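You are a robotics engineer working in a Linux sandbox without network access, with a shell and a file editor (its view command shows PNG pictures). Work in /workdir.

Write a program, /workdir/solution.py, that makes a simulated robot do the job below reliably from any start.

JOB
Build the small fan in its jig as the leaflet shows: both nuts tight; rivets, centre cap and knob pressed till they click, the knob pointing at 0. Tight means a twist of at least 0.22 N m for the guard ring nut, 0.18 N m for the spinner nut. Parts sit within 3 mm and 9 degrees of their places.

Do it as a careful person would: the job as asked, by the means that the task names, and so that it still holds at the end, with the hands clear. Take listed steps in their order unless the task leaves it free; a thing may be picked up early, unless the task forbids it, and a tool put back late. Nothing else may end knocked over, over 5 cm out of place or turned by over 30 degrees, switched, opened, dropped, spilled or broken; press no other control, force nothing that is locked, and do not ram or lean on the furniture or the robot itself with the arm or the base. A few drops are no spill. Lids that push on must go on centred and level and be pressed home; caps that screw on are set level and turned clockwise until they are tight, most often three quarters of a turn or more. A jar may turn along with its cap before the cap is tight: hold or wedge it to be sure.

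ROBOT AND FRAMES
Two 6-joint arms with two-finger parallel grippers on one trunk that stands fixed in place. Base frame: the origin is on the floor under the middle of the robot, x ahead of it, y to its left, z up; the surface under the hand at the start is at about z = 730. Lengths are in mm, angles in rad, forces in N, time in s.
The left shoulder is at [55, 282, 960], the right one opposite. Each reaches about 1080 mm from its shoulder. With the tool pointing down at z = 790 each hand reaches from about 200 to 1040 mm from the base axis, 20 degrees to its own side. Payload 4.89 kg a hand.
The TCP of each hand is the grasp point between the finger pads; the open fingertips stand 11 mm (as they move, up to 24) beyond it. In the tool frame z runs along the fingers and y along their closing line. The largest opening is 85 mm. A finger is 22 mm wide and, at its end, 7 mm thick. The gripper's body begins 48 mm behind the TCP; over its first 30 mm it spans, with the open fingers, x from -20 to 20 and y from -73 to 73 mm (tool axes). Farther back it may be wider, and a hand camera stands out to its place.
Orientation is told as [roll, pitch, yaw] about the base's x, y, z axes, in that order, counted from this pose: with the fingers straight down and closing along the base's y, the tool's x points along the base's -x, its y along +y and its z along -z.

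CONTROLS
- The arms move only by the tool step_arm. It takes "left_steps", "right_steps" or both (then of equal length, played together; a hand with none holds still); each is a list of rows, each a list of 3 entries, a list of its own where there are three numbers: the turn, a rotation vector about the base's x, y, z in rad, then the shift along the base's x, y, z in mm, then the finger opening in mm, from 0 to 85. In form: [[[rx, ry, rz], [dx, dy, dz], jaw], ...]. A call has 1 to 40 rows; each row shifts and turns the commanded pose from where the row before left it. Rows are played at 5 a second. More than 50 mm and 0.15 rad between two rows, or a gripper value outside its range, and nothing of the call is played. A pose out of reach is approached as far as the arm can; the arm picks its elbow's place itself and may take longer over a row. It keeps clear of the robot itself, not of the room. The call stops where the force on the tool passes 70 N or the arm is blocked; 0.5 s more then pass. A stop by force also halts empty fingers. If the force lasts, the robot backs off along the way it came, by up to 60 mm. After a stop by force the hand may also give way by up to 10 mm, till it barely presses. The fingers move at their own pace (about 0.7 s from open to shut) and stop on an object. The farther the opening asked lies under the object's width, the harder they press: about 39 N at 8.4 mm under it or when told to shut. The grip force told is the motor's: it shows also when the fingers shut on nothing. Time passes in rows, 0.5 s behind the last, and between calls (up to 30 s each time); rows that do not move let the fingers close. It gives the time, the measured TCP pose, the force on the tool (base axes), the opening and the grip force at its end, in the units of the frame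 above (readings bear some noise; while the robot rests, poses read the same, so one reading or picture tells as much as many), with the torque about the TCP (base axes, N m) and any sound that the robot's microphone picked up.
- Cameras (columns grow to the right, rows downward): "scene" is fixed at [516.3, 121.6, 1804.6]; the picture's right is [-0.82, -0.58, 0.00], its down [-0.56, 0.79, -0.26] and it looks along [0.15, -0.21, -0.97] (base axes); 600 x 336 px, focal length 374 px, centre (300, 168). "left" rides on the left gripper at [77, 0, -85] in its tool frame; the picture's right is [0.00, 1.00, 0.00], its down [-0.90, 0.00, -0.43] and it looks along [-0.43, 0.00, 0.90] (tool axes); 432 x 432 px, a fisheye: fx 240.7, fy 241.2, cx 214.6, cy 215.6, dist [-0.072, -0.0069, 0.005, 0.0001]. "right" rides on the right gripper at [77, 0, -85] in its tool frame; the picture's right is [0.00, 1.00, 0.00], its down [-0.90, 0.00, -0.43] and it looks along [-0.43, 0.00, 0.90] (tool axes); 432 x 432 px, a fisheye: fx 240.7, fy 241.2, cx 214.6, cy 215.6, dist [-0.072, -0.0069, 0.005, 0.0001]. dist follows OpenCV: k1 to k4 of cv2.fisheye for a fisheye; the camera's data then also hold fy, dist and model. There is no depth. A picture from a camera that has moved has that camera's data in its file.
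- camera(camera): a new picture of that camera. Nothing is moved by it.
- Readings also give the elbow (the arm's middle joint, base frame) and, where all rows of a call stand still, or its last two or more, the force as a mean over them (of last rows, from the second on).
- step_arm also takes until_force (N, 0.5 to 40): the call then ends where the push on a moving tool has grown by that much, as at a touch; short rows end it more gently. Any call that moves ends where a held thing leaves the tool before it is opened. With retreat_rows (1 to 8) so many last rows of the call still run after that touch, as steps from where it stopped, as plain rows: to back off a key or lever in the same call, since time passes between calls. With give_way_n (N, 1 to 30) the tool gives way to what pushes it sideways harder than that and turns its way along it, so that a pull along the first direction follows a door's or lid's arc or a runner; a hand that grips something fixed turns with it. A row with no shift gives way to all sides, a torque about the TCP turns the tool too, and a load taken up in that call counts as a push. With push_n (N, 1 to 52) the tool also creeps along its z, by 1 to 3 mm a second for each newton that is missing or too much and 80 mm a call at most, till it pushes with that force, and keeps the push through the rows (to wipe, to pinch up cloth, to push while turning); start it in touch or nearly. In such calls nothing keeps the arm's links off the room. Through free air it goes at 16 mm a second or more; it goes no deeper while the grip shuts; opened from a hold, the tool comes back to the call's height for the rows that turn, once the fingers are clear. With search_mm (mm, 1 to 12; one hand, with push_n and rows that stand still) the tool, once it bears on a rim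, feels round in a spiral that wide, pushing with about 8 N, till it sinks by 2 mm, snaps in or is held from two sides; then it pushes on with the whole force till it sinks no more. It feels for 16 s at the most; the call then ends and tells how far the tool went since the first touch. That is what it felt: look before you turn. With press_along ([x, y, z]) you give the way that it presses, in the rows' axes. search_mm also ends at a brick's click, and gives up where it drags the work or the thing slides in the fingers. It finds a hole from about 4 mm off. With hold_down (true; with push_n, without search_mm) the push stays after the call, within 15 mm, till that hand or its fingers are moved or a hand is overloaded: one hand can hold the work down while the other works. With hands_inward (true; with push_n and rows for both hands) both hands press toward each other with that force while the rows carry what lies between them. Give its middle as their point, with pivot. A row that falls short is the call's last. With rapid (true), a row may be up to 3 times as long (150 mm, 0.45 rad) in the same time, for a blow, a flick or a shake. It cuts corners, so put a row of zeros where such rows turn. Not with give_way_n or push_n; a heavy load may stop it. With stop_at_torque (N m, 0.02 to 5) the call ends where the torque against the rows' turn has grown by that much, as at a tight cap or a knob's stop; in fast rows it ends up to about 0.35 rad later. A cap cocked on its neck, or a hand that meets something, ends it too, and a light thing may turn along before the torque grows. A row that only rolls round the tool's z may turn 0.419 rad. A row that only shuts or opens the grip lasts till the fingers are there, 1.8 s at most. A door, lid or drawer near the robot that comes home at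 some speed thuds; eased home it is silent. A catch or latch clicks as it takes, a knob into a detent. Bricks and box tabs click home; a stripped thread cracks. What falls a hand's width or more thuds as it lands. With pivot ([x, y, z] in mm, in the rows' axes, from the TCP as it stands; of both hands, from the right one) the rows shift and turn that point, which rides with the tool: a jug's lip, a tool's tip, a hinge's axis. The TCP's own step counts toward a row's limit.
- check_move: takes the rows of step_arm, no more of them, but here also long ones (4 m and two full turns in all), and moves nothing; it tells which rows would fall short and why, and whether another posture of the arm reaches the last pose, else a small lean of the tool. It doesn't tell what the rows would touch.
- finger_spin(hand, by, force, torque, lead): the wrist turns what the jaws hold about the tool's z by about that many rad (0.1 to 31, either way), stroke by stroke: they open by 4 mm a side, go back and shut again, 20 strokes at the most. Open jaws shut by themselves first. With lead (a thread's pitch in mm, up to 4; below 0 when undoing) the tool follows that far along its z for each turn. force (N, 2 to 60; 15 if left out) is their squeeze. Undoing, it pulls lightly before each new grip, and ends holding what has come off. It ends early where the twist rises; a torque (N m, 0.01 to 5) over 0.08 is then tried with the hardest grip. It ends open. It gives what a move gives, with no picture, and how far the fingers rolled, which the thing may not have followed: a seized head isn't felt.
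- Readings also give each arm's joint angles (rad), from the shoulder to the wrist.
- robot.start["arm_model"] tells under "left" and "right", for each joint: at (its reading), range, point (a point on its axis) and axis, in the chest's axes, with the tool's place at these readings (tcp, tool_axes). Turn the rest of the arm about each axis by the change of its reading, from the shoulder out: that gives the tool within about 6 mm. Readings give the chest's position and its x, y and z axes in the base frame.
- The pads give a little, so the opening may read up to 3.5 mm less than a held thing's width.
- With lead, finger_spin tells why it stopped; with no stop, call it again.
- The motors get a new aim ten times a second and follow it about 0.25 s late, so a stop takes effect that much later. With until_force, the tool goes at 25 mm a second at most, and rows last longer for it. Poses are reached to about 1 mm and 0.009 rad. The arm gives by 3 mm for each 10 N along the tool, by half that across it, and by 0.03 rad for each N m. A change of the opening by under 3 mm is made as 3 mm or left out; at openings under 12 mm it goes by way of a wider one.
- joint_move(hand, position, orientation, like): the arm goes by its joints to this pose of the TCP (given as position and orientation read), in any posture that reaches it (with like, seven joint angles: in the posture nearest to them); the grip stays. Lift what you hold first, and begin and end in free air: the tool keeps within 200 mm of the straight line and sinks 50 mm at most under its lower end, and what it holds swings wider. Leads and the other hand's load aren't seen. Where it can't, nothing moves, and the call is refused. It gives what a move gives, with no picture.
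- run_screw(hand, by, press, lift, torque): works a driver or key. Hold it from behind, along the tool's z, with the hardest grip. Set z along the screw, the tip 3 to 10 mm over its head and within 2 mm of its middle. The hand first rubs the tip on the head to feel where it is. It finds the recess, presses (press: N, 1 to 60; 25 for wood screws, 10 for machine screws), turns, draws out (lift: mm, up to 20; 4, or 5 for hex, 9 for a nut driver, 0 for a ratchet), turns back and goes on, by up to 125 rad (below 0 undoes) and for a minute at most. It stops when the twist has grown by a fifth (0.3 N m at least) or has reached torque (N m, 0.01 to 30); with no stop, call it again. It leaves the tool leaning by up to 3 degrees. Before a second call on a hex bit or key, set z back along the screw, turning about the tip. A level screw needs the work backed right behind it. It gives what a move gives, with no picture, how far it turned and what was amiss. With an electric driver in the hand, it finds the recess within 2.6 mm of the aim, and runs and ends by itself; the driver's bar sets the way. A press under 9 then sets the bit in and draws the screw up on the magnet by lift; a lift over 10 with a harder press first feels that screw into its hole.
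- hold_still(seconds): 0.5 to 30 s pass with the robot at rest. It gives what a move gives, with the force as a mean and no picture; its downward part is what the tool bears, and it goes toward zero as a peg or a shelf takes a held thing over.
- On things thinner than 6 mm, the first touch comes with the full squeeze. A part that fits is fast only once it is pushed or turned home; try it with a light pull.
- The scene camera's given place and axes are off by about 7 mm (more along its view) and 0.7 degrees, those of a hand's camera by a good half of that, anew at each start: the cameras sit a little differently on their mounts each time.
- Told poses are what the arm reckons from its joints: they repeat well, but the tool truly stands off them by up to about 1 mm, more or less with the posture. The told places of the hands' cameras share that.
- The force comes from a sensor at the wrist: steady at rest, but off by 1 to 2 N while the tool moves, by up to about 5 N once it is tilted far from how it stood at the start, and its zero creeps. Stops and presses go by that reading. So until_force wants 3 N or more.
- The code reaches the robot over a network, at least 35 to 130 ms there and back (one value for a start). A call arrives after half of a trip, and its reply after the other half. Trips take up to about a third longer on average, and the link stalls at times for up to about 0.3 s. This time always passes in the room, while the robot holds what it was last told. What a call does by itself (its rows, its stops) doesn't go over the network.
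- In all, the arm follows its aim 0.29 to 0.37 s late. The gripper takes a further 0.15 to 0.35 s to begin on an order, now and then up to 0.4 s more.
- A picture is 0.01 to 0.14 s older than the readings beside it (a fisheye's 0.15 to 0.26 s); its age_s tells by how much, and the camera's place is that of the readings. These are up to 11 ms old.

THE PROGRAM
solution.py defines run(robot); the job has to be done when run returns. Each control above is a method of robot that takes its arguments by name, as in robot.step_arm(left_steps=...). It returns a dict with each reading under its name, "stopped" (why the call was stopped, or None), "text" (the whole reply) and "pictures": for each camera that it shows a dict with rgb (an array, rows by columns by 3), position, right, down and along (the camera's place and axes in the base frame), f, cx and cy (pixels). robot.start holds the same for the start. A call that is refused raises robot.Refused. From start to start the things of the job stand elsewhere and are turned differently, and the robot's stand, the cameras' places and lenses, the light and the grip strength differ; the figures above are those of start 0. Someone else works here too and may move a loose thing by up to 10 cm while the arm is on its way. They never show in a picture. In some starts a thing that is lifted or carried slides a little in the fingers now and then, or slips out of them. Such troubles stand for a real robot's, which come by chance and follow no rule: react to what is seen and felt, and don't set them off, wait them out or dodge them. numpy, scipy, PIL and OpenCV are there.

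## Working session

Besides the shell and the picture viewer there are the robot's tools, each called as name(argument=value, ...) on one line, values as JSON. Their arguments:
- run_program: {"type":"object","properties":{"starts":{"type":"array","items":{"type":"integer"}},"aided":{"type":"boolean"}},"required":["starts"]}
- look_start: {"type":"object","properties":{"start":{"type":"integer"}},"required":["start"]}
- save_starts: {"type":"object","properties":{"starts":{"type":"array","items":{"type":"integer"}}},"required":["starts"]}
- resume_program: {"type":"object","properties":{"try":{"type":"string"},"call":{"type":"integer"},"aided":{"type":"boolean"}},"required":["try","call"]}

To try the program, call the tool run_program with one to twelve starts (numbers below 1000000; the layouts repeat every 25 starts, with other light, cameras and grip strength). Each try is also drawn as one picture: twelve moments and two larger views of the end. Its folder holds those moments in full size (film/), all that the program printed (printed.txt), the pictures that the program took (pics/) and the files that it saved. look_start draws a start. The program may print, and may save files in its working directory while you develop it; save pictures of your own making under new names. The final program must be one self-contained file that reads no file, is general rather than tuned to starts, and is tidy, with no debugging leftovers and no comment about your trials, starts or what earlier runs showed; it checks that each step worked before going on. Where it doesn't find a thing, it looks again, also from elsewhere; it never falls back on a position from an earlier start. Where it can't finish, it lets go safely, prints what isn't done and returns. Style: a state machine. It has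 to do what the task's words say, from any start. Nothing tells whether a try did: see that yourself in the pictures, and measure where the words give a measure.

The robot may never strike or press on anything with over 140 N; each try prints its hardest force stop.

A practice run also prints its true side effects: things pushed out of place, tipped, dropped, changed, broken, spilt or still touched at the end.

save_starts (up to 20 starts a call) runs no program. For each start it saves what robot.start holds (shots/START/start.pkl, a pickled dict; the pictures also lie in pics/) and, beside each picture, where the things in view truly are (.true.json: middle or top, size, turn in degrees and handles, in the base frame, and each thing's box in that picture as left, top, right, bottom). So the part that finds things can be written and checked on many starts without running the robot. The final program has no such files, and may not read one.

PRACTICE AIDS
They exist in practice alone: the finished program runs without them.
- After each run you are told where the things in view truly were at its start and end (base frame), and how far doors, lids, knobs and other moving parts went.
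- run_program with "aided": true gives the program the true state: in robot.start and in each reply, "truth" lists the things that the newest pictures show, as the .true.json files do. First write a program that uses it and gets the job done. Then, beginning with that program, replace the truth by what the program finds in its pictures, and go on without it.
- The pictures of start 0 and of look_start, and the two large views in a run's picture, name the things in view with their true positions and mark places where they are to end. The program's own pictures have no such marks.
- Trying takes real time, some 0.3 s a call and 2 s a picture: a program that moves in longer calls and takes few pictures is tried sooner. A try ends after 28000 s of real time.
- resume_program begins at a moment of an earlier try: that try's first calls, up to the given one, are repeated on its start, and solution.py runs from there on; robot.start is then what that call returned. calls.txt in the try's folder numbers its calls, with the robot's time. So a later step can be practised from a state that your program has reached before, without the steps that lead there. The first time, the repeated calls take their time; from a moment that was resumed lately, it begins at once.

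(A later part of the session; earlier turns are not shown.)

```bash
cd /workdir && head -c 24000 src/i_job.py
```

```text
# ---------------------------------------------------------------- the job

Thread = namedtuple("Thread", "pitch length torque")
CLICK = "click"
# How far a part that is let go in its seat may be off: sideways, upward, tilted and turned.
Leeway = namedtuple("Leeway", "aside up tilt turn")
# entry: how far above its seat the part may first meet something.  rest: how far above it the part stands,
# at most, once it has gone in and before it is fastened.
Step = namedtuple("Step", "part entry rest fastening leeway")
STEPS = [Step(BASKET, 48.0, 2.5, None, Leeway(3.0, 2.0, 0.025, 0.016)),
         Step(RING_NUT, 45.0, 15.0, Thread(2.0, 12.6, 0.34), None),
         Step(HUB, 27.0, 2.5, None, Leeway(3.0, 3.5, 0.1, 0.12)),
         *[Step(BLADE, 17.5, 3.0, None, Leeway(4.5, 5.0, 0.2, 0.12))] * 3,
         Step(SPINNER, 10.0, 9.5, Thread(1.0, 6.7, 0.29), None),
         Step(GRILLE, 14.0, 3.5, None, Leeway(3.0, 2.0, 0.025, 0.03)),
         *[Step(RIVET, 16.0, 4.0, CLICK, None)] * 4,
         Step(CAP, 13.0, 3.0, CLICK, Leeway(3.0, 5.0, 0.1, np.pi)),
         Step(KNOB, 14.0, 3.0, CLICK, Leeway(3.0, 5.0, 0.1, 0.09))]
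# Each part's seat: the part that it is centred on (else the motor), and its height.
SEATS = {BASKET: (None, 84.0), RING_NUT: (None, 87.0), HUB: (None, 105.0), SPINNER: (HUB, 123.0),
         GRILLE: (BASKET, 127.5), CAP: (GRILLE, 160.0)}
BLADE_SEAT, KNOB_SEAT = np.array([14.7, 0.0, 3.0]), np.array([*DIAL[:2], 46.0])
# A lying rivet's pose in the jig frame as it goes from the right hand to the left.
HANDOVER = pose([-100.0, -180.0, 185.0], turn([-np.pi / 4, 0, 0])) @ pose(yaw=np.pi / 2)
SLIDE = 5.5          # how far a small part may slide down in the fingers unseen
MOST_SETBACKS = 14
TO_SEAT, TO_BOARD, TO_HOLE, TO_LEFT_HAND = "seat", "board", "hole", "left hand"


class Assembly:
    """The state machine.  Each state is a method that returns the next state; a setback leads to `recover`."""

    def __init__(self, robot):
        self.robot, self.cell = robot, Cell(robot)
        self.motor = None                # the jig frame, moved to the motor's axis: the fan has play in its jig
        self.setbacks, self.sweep = 0.0, []      # how much has gone wrong in this step; places still to look at
        self.fallen, self.ruled_out = set(), []  # kinds of parts that have fallen; places that only looked like them
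        self.stirred = False             # whether the rotor may have been disturbed while it is not yet clamped
        self.found = None                # the loose part that is being dealt with
        self.plan = self.errand = self.goal = self.way_out = None
        self.held, self.misfits = None, 0    # its pose in the tool frame, and its failures to go in from this grip

    def run(self, state=None):
        state = state or self.survey
        while state:
            try:
                state = state()
            except (Setback, self.robot.Refused, ValueError, cv2.error) as trouble:
                print(f"{self.step.part.name if self.step else 'end'}: {trouble}")
                self.setbacks += 1
                state = self.recover if self.setbacks < MOST_SETBACKS + 4 else self.report

    # ---- what is where

    @property
    def step(self):
        return STEPS[len(self.cell.built)] if len(self.cell.built) < len(STEPS) else None

    def wanted(self):
        return Counter(step.part for step in STEPS[len(self.cell.built):])

    def pose_of(self, part):
        return next(found.pose for found in self.cell.built if found.part is part)

    def seats(self):
        """The poses in which the present step's part may end."""
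        part = self.step.part
        if part is BLADE:
            return self.vacant([P @ pose(BLADE_SEAT) for P in HUB.turns(self.pose_of(HUB))])
        if part is RIVET:
            return RIVET.turns(self.holes()[0])
        if part is KNOB:
            return [self.cell.in_jig(KNOB_SEAT)]
        base, height = SEATS[part]
        return part.turns(level(self.pose_of(base) if base else self.motor, self.motor[2, 3] + height))

    def vacant(self, seats):
        taken = [found.pose for found in self.cell.built + self.cell.loose
                 if found.part is self.step.part and found is not self.found]
        return [P for P in seats if all(distance(P, other) > 9 for other in taken)]

    def holes(self):
        """The seats that still lack a rivet, the farthest from the left arm first."""
        return sorted(self.vacant(self.cell.holes()), key=lambda P: -distance(P, pose(self.cell.left.reach.base)))

    def follow_fan(self, views):
        """Move the fan, with all that is built on it and the goal, to where the views show its outer guard."""
        cell = self.cell
        guards = [found for found in cell.built if isinstance(found.part, Guard)]
        if guards:
            part, before = guards[-1].part, guards[-1].pose
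            P, share = fit_turning(views, part, part.border, before, (2, 2, 0.3, 0.002, 0.002, 0.01), 0.055, search=4)
            if share > 0.3:
                shift = level(P, before[2, 3]) @ inverse(before)
                cell.built = [found._replace(pose=shift @ found.pose) for found in cell.built]
                self.motor, self.goal = pose(apply(shift, self.motor[:3, 3]), cell.jig[:3, :3]), shift @ self.goal

    def view_fan(self):
        """Two views of the part that was put in last."""
        part = self.step.part
        target = apply(self.goal, part.middle) if part is KNOB else self.motor[:3, 3] + UP * POST_TOP
        views = self.cell.look_twice(self.plan.hand, target, max(part.viewing, 170.0), 0.0)
        if part not in (GRILLE, KNOB):
            self.follow_fan(views)
        return views

    def above_seat(self, T):
        """How far the held part is above its goal when the tool is at T."""
        return (T @ self.held)[2, 3] - self.goal[2, 3]

    # ---- handling

    def holding(self):
        width, least = self.plan.grasp.width, self.plan.grasp.width - self.plan.grasp.slack
        return least - min(3.6, 0.6 * least) < self.plan.hand.width < width + 3.5

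    def check_grip(self):
        if not self.holding():
            raise Setback(f"the fingers are {self.plan.hand.width:.1f} mm apart, not on the part")

    def lift(self, ways=(3, 7, 12, 18, 26), rest=2):
        hand = self.plan.hand
        hand.glide([self.cell.within_reach(hand, raised(hand.aim, way)) for way in ways], rest)

    def back_out(self):
        """Bring the hand out from under the basket, if it is there."""
        if self.way_out is not None:
            self.plan.hand.move(shifted(self.plan.hand.aim, difference(self.plan.hand.aim, self.way_out)[0]), 8.0)
            self.way_out = None

    def let_go(self, P):
        """Open the fingers and lift them clear; the part is then loose at that pose."""
        hand = self.plan.hand
        part = self.found.part
        self.held, self.found = None, Found(part, P, SURE, part is not RIVET and tilt_of(P) > 0.25)
        self.cell.loose.append(self.found)
        hand.grip(max(hand.width, self.plan.grasp.width + LETTING_GO))
        self.lift()

    def bring(self, height):
        """Carry the held part to that height above its goal, and see how it sits in the fingers."""
        cell, part, hand = self.cell, self.found.part, self.cell.take(self.plan.hand)
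        cell.travel(hand, cell.within_reach(hand, raised(self.goal @ inverse(self.held), height)),
                    apply(self.held, part.body()))
        self.check_grip()
        view = hand.picture()
        self.held = in_hand(view, part, self.edges(), self.held)
        return view

    def edges(self):
        """The part's shape as the camera of the gripping hand sees it."""
        return self.found.part.shape if self.plan.grasp.builds else self.found.part.any_side

    def look_over(self, target):
        view = self.cell.look(self.cell.hand_for(target), target, 280.0)
        self.cell.take_stock(view, self.wanted())
        return view

    def search_from(self, point):
        """Set out to look over the table, beginning at that point."""
        places = [apply(self.cell.jig, [*place, 20.0]) for place in SWEEP]
        first = np.array([*point[:2], places[0][2]])
        self.sweep, self.ruled_out = sorted([first, *places], key=lambda place: np.linalg.norm(place - first)), []

    def known(self):
        return [found for found in self.cell.loose if found.part is self.step.part]

    # ---- states: finding and taking a part

    def survey(self):
        """Find the jig and see what lies around it."""
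        cell = self.cell
        cell.survey()
        for number, place in enumerate(SWEEP[:8]):
            if number < 4 or self.wanted() - Counter(found.part for found in cell.loose):
                self.look_over(apply(cell.jig, [*place, 20.0]))
        cell.unseen, self.motor = 0.0, cell.jig
        return self.find

    def find(self):
        """Choose a loose part of the step's kind, or one that is in the basket's way."""
        cell, part = self.cell, self.step.part
        if self.setbacks >= MOST_SETBACKS:
            return self.finish
        if not self.known() and not self.sweep:
            self.search_from(centre_of(self.found) if self.found else cell.jig[:3, 3])
        if self.sweep and len(self.known()) < self.wanted()[part]:
            return self.search
        in_the_way = [found for found in cell.loose if part is BASKET and self.setbacks < 3 and found.trust > 0.6
                      and not isinstance(found.part, (Guard, Blade)) and by_guard(cell, centre_of(found), 56.0)]
        self.found = max(in_the_way or self.known(), key=lambda found: (
            found.trust * (1 + 2 * found.tumbled) + cell.is_raised(found) - 0.25 * tilt_of(found.pose)))
        return self.examine

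    def search(self):
        """Look at the next place for a part that is missing; any unexplained patch of its colour may be it."""
        cell, part, target = self.cell, self.step.part, self.sweep.pop(0)
        view = self.look_over(target)
        if isinstance(part, Guard) and not self.known():
            found = locate_guard(cell, [view], part, target + UP * 60)
            if found.trust > 0.25 and found.pose[2, 3] > cell.jig[2, 3] - 60:
                cell.loose.append(found)
        elif part is not RIVET and len(self.known()) < self.wanted()[part]:
            places = [place for place in strays(cell, view, part)
                      if all(np.linalg.norm((place - other)[:2]) > 25 for other in self.ruled_out)]
            cell.loose += [Found(part, pose(place - part.heart()), GUESS - 0.01 * k, True)
                           for k, place in enumerate(places[:2])]
        if not self.sweep and not self.known():
            self.setbacks += 2
            raise Setback("it is not in sight")
        return self.find

    def examine(self):
        """Measure the chosen part's pose from two sides, and from a third where it may have tumbled."""
        cell, part, centre = self.cell, self.found.part, centre_of(self.found)
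        hand = cell.hand_for(centre)
        views = cell.look_twice(hand, centre, part.viewing)
        cell.take_stock(views[-1], self.wanted())
        cell.loose = [other for other in cell.loose if other is not self.found]
        if cell.is_raised(self.found) and part is not RIVET and not self.found.tumbled:
            found = fit_near(views, part, self.found.pose, (4, 4, 4, 0.08, 0.08, 0.1), 8)
        else:
            found = locate(views, part, part.guesses(cell, centre), 10)
            found = locate(views, part, part.guesses(cell, centre_of(found)), 4) if found.trust > 0.1 else found
        cell.loose = [other for other in cell.loose if not coincide(other, self.found)]
        doubtful = self.found.tumbled or part in self.fallen or self.setbacks >= 2
        if doubtful and isinstance(part, Guard):
            rough = locate_guard(cell, views, part, centre)
            spot = centre_of(rough)
            if tilt_of(rough.pose) > 0.7:
                views[:1] = cell.look_aslant(cell.hand_for(spot), spot + 40 * rough.pose[:3, 2], part.viewing)
            elif np.linalg.norm(spot - centre) > 40 and spot[2] > cell.jig[2, 3]:
                views = cell.look_twice(hand, spot, part.viewing)
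            found = max(found, locate_guard(cell, views, part, spot), key=lambda found: found.trust)
        elif doubtful and part is not RIVET:
            spot = blob(cell, views, part, centre)
            views += cell.look_aslant(hand, spot, part.viewing)
            found = reconsider(cell, views, found, blob(cell, views, part, spot))
        if found.trust <= LEAST_TRUST or any(other.part is part and coincide(found, other) for other in cell.built):
            self.setbacks += 0.2 if self.found.tumbled else 0.34
            self.ruled_out.append(centre)
            return self.find
        cell.loose = [other for other in cell.loose if not coincide(found, other) and not is_guess(other)]
        cell.loose.append(found)
        if part is GRILLE and self.setbacks >= 1:
            self.follow_fan([view.past(*(apply(found.pose, body) for body in part.solids())) for view in views])
        self.found, self.sweep, cell.unseen = found, [], 0.0
        return self.choose_grasp

    def choose_grasp(self):
        """Plan the move to the seat; where no grasp serves both ends, to a halt on the way."""
        cell, step, found = self.cell, self.step, self.found
        cell.daring = min(3.0, 0.4 * int(self.setbacks))
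        if self.stirred and not cell.is_raised(found):
            return self.check_rotor
        if found.tumbled and not isinstance(found.part, Guard):
            errand, plan = TO_BOARD, plan_righting(cell, found)
        elif found.part is not step.part:
            errand, plan = TO_BOARD, plan_aside(cell, found)
        else:
            lying = step.part is RIVET and tilt_of(found.pose) > 0.5
            goals, headroom = ([cell.jig @ HANDOVER], 0.0) if lying else (self.seats(), step.entry)
            errand, plan = TO_LEFT_HAND if lying else TO_SEAT, plan_move(cell, found, goals, headroom, True)
            if not plan and step.part is RIVET and cell.is_raised(found):
                self.goal = level(found.pose, goals[0][2, 3])
                return self.press_home
            if not plan and step.part is RIVET and not lying:
                errand, plan = TO_HOLE, plan_move(cell, found, RIVET.turns(self.holes()[-1]), headroom, True)
            if not plan:
                errand, plan = TO_BOARD, plan_halt(cell, found, goals, headroom) or plan_righting(cell, found)
        if not plan:
            cell.loose = [other for other in cell.loose if other is not found] + [found._replace(trust=0.1)]
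            raise Setback("no grasp fits")
        self.errand, self.plan, self.goal = errand, plan, plan.goal
        self.setbacks += 0.25 * (errand != TO_SEAT)
        return self.pick

    def close_in(self):
        """Bring the hand close to the part, and look once more: returns the part's pose."""
        cell, part, plan = self.cell, self.found.part, self.plan
        hand, P = cell.take(plan.hand), plan.pick @ inverse(plan.grasp.tool)
        hand.grip(plan.opening)
        if plan.way is None:
            cell.travel(hand, backed(plan.pick, APPROACH), rest=3, target=self.found)
        else:
            self.way_out = shifted(plan.pick, plan.way)
            cell.travel(hand, self.way_out)
            if hand.touch(on_way(plan, plan.pick, APPROACH)[:3, 3] - hand.aim[:3, 3], 6.0, 4.0):
                cell.blocked.append(plan.pick)
                raise Setback("the hand met something on its way in under the basket")
            hand.play([], rest=3)
        views, middle = [hand.picture()], pose(apply(P, part.middle))
        give = (3, 3, 1, 0.05, 0.05, 0.05) if self.found.tumbled else (3, 3, 0.2, 0.005, 0.005, 0.03)
        seen, share = best_fit(*(fit(views, self.edges(), P, give, (3, 2, 1.5), search, middle) for search in (0, 6)))
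        if share < 0.3:
            raise Setback("it is no longer where it was")
        hand.settle(on_way(plan, seen @ plan.grasp.tool, 14.0), 0.7)
        return seen

    def pick(self):
        """Grip the part and lift it."""
        cell, part, plan, hand = self.cell, self.found.part, self.plan, self.plan.hand
        seen = self.close_in()
        pick = seen @ plan.grasp.tool
        if hand.touch(pick[:3, 3] - hand.aim[:3, 3], 5.0, 2.0) and distance(hand.at, pick) > 2.5:
            cell.blocked.append(pick)
            raise Setback("the fingers met something on the way down")
        shift = (hand.at[:3, 3] - pick[:3, 3]) @ pick[:3, :3] * [1, 0, 1]
        hand.grip(0)
        if not self.holding():
            cell.blocked.append(pick)
        self.check_grip()
        self.held, self.misfits = inverse(plan.grasp.tool @ pose(shift)), 0
        cell.loose = [other for other in cell.loose if other is not self.found]
        seated = self.step.fastening is CLICK and cell.is_raised(self.found) and not self.found.tumbled
        if seated and hand.touch(UP * 5.0, 4.0, 1.0):
            self.goal = level(seen, self.seats()[0][2, 3])      # it withstands a light pull: it is home
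            if part is KNOB:
                hand.twist(wrap(yaw_of(seen) - yaw_of(cell.jig)), 0.05, stop_at_torque=0.15)
            self.let_go(self.goal)
            return self.accept
        self.back_out()
        if self.step.part in (BLADE, SPINNER) and cell.is_raised(self.found) and self.found.tumbled:
            self.stirred = True
            hand.touch(way_from_rotor(cell, hand, part, seen), 6.0, 3.0)
        self.lift((2, 5, 9, 14, 19, 25, 32), rest=1)
        self.check_grip()
        return self.onward()

    def onward(self):
        """The state that goes on with the held part."""
        return {TO_BOARD: self.lay_down, TO_LEFT_HAND: self.hand_over}.get(self.errand, self.carry)

    def hand_over(self):
        """The left hand takes the rivet by its head, from the right hand that holds it by its shank."""
        cell, giver, taker = self.cell, self.cell.right, self.cell.left
        self.bring(0.0)
        grasp = RIVET.grasps(pose())[0]
        pick = giver.at @ self.held @ pose(yaw=np.pi) @ grasp.tool
        taker.jaw = opening = grasp.width + 14.0
        cell.travel(taker, pick @ pose(-UP * 90))
        taker.move(pick @ pose(-UP * 30), 20.0)
        taker.settle(pick @ pose(-UP * 14), 0.7)
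        if taker.touch(pick[:3, 3] - taker.aim[:3, 3], 5.0, 2.0) and distance(taker.at, pick) > 2.5:
            taker.move(pick @ pose(-UP * 90), 20.0)
            raise Setback("the left hand's fingers met something")
        taker.grip(0)
        if abs(taker.width - grasp.width) > 3.5:
            taker.grip(opening)
            taker.move(pick @ pose(-UP * 90), 20.0)
            raise Setback("the left hand did not get hold of it")
        giver.grip(self.plan.grasp.width + 14.0)
        self.plan, self.held = self.plan._replace(hand=taker, grasp=grasp, opening=opening), inverse(grasp.tool)
        taker.move(pick @ pose(-UP * 60), 10.0)
        return self.choose_hole

    def choose_hole(self):
        """The next hole if the hand reaches it; else any that it reaches, as a halt for the other hand."""
        cell, plan = self.cell, self.plan
        for self.errand, holes in ((TO_SEAT, self.holes()[:1]), (TO_HOLE, self.holes()[1:])):
            _, goal = plan_put(cell, plan.hand, plan.grasp, [P for hole in holes for P in RIVET.turns(hole)],
                               self.step.entry, cell.rings())
            if goal is not None:
                self.goal = goal
                return self.carry
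        return self.put_back

    # ---- states: building it in

    def carry(self):
        """Bring the part over its seat, and see where the seat is now."""
        part = self.step.part
        view = self.bring(self.step.entry + 5.0)
        if part not in (GRILLE, KNOB):
            self.follow_fan([view.past(apply(view.tool @ self.held, part.body()))])
        if part is BLADE:
            for P in [view.tool @ self.held] + [found.pose for found in self.cell.built if found.part is BLADE]:
                view = view.past(apply(P, BLADE.root()))
            self.follow_seat(view, HUB.shape, self.pose_of(HUB), (1.5, 1.5, 0.3, 0.012, 0.012, 0.04), 0)
        if part is KNOB:
            view = view.past(apply(view.tool @ self.held, KNOB.body()))
            self.follow_seat(view, dial_shape, self.goal @ pose(DIAL - KNOB_SEAT), (3, 3, 0.2, 1e-3, 1e-3, 1e-3), 6)
        return self.insert

    def follow_seat(self, view, shape, before, give, search):
        P, share = fit([view], shape, before, give, search=search)
        if share > 0.3:
            self.goal = P @ inverse(before) @ self.goal

    def insert(self):
        """Lower the part into its seat, feeling for the way in if it bears on a rim."""
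        step, hand = self.step, self.plan.hand
        hand.clicked, self.misfits = False, self.misfits + 1
        hand.settle(raised(self.goal @ inverse(self.held), step.entry), 0.4 if step.part is BLADE else 0.7)
        hand.touch(-UP * (step.entry + 2.5), 4.0, 1.5)
        on_post = POST_TOP - RIVET_SEAT + 1.8 if step.part is RIVET else -np.inf
        if self.above_seat(hand.at) > max(step.rest, on_post) or step.part is CAP:
            hand.press(6.0 if step.part is BLADE else 8.0, search_mm=2.0 if step.part is BLADE else 3.5)
        if self.above_seat(hand.at) < on_post:
            self.draw_to_post()
        self.check_grip()
        if self.above_seat(hand.at) > step.rest + SLIDE * (not isinstance(step.part, (Guard, Rivet))):
            raise Setback(f"it stands {self.above_seat(hand.at):.1f} mm above its seat")
        if isinstance(step.fastening, Thread):
            return self.screw
        if step.part is RIVET:
            self.goal = level(hand.at @ self.held, self.goal[2, 3])
        self.let_go(raised(self.goal, 2.5 * (step.fastening is CLICK)))
        if step.part is not RIVET:
            return self.inspect
        return self.accept if hand.clicked else self.choose_grasp if self.errand == TO_HOLE else self.press_home

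    def draw_to_post(self):
        """A rivet that is through the tabs may bear on the post under them: draw it, and the fan, over the bore."""
        hand = self.plan.hand
        for _ in range(3):
            ways = (apply(self.cell.jig, POSTS) - (hand.at @ self.held)[:3, 3]) * [1, 1, 0]
            way = min(ways, key=np.linalg.norm)
            if np.linalg.norm(way) < (2.0 if self.above_seat(hand.at) < self.step.rest - 0.5 else 0.8):
                break
            hand.touch(way, 9.0, 1.0)
            hand.touch(-UP * 6.0, 4.0, 1.0)
        if self.above_seat(hand.at) > self.step.rest - 0.5:
            hand.press(14.0, search_mm=2.5)

    def screw(self):
        """Run the nut down its thread stroke by stroke, slowly at the last, then tighten it.

        The strokes are made about the jig's axis, which draws the fan to the middle of the posts.
        """
        hand, thread, width = self.plan.hand, self.step.fastening, self.plan.grasp.width
        slid = self.above_seat(hand.at) - thread.length
        hand.move(raised(hand.aim, -1.0))
        for stroke in range(16):
            near = self.above_seat(hand.at) < thread.pitch + 0.7
            if not hand.twist(hand.room_to_turn(1), 0.1 if near else 0.35, thread.pitch, stop_at_torque=0.12):
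                break
            if self.above_seat(hand.at) < -2.0:
                break
            hand.grip(width + 10.0)
            lower = UP * slid * (stroke == 0 and slid > -3.0)
            hand.move(shifted(hand.aim, (self.cell.jig - hand.aim)[:3, 3] * [1, 1, 0] - lower), rest=0)
            hand.twist(-hand.room_to_turn(-1), 0.4)
            hand.grip(width - 3.0)
        for _ in range(3):
            hand.spin(by=4.0, force=20.0, torque=thread.torque, lead=thread.pitch)
            if hand.stopped:
                break
        gap = self.above_seat(ha
```

```bash
cd /workdir && tail -c +24001 src/i_job.py
```

```text
nd.at)
        if "torque asked for" not in hand.stopped or gap > 3.0:
            print(f"{self.step.part.name}: it is not tight, {gap:.1f} mm above its seat")
            return self.unscrew
        self.let_go(self.goal)
        self.view_fan()
        return self.accept

    def unscrew(self):
        """Turn a nut that did not run true back off its thread, to set it on anew."""
        hand, thread = self.plan.hand, self.step.fastening
        self.setbacks += 1
        while self.above_seat(hand.at) < self.step.rest - 1.0:
            before = hand.at
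            hand.spin(by=-20.0, force=30.0, lead=-thread.pitch)
            if distance(before, hand.at) < thread.pitch:
                break
        hand.grip(0)
        return self.recover

    def inspect(self):
        """See from two sides that the part sits in its seat."""
        views = self.view_fan()
        P = self.sitting(views, self.step, self.goal)
        if P is None:
            raise Setback("it does not sit true in its seat")
        self.goal = level(P, self.goal[2, 3])
        return self.press_home if self.step.fastening is CLICK and not self.plan.hand.clicked else self.accept

    def sitting(self, views, step, seat):
        """The pose in which the views show the step's part in that seat, or None."""
        _, P, trust, _ = fit_near(views, step.part, step.part.seated(seat), (3, 3, 2, 0.04, 0.05, 0.15), 5)
        shift, turned, leeway = P[:3, 3] - seat[:3, 3], abs(wrap(yaw_of(P) - yaw_of(seat))), step.leeway
        true = (trust >= 0.25 and np.linalg.norm(shift[:2]) <= leeway.aside and shift[2] <= leeway.up
                and tilt_of(P) <= leeway.tilt and turned <= leeway.turn + 0.005 * self.setbacks)
        return P if true else None

    def check_rotor(self):
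        """See that the hub and the blades still sit where they were put; those that do not are loose again."""
        cell, views = self.cell, self.view_fan()
        self.stirred = False
        astray = [found for step, found in zip(STEPS[2:], cell.built[2:])
                  if self.sitting(views, step, found.pose) is None]
        if not astray or astray[0].part is HUB and len(astray) < len(cell.built) - 2:
            return self.choose_grasp
        cell.built = [found for found in cell.built if all(found is not other for other in astray)]
        cell.loose += [found._replace(trust=0.5, tumbled=True) for found in astray]
        self.fallen |= {found.part for found in astray}
        self.search_from(self.motor[:3, 3])
        raise Setback("it has come out of its seat")

    def press_home(self):
        """Press on the part's top with the shut fingertips till it clicks."""
        cell = self.cell
        hand, T = plan_press(cell, self.goal[:3, 3] + UP * self.step.part.height, cell.rings(without=self.found))
        self.plan, hand.clicked, hand.jaw = self.plan._replace(hand=cell.take(hand)), False, 0.0
        cell.travel(hand, raised(T, 10.0), rest=5)
        hand.touch(-UP * 13.0, 4.0, 1.5)
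        for force in (30.0, 51.0, 52.0):
            if not hand.clicked:
                hand.press(force)
        self.lift((4, 12, 22))
        if not hand.clicked:
            raise Setback("it did not click")
        if self.step.part is RIVET:
            self.view_fan()
        return self.accept

    def accept(self):
        """The step is done."""
        cell = self.cell
        cell.loose = [other for other in cell.loose if other is not self.found]
        cell.built.append(Found(self.step.part, self.goal, SURE))
        self.found, self.setbacks, self.sweep, cell.blocked, self.stirred = None, 0.0, [], [], False
        return self.find if self.step else self.finish

    # ---- states: setting down, recovering and ending

    def lay_down(self):
        """Set the held part down at its goal on the board."""
        hand = self.plan.hand
        self.misfits += 1
        self.bring(18.0)
        hand.settle(raised(self.goal @ inverse(self.held), 14.0), 0.7)
        hand.touch(-UP * (17.5 - self.plan.grasp.short), 4.0, 1.5)
        self.let_go(self.found.part.settled(self.goal))
        return self.find

    def put_back(self):
        """Choose a place for the held part, to let go of it and take it anew."""
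        cell, plan, part = self.cell, self.plan, self.found.part
        grasp = plan.grasp._replace(tool=inverse(self.held))
        held = Found(part, plan.hand.at @ self.held, SURE)
        floors = free_places(cell, held)[:30]
        for goals in ([part.turns(self.found.pose)] * (part in (BLADE, RIVET) and not self.found.tumbled)
                      + [resting(held, floor) for floor in floors]
                      + [laid(part, floor, held.pose[2, :3]) for floor in floors]):
            _, goal = plan_put(cell, plan.hand, grasp, goals, APPROACH, cell.rings())
            if goal is not None:
                self.errand, self.goal = TO_BOARD, goal
                return self.lay_down
        raise Setback("there is no place to put it down")

    def recover(self):
        """Get the hand clear, then try again from where things stand, or give up."""
        if self.motor is None:
            return self.survey if self.setbacks < 3 else self.finish
        if self.step and self.plan:
            hand = self.plan.hand
            hand.play([], rest=4)
            if self.held is not None and not self.holding():
                self.found, self.held = Found(self.found.part, hand.at @ self.held, 0.5), None
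                self.fallen.add(self.found.part)
                self.search_from(centre_of(self.found))
                if isinstance(self.found.part, Guard):
                    self.cell.unseen = 250.0
                    self.cell.loose.append(self.found._replace(pose=raised(self.found.pose, -40.0), tumbled=True))
                elif distance(self.found.pose, self.goal) < self.step.entry + 12:
                    self.cell.loose.append(self.found._replace(pose=self.goal))
            if self.held is None:
                hand.grip(max(hand.width, self.plan.opening) if hand.width > 1 else 0)
            self.back_out()
            hand.play([self.cell.within_reach(hand, raised(hand.aim, way)) for way in (3, 7, 12, 18, 26)], rest=2)
        if self.held is not None:
            return self.onward() if self.misfits < 2 and self.setbacks < MOST_SETBACKS else self.put_back
        return self.find if self.step else self.finish

    def finish(self):
        for hand in (self.cell.right, self.cell.left):
            self.cell.park(hand)
        return self.report

    def report(self):
        missing = [step.part.name for step in STEPS[len(self.cell.built):]]
        print("Not done: " + ", ".join(missing) if missing else "The fan is built.")


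def run(robot):
    Assembly(robot).run()
```

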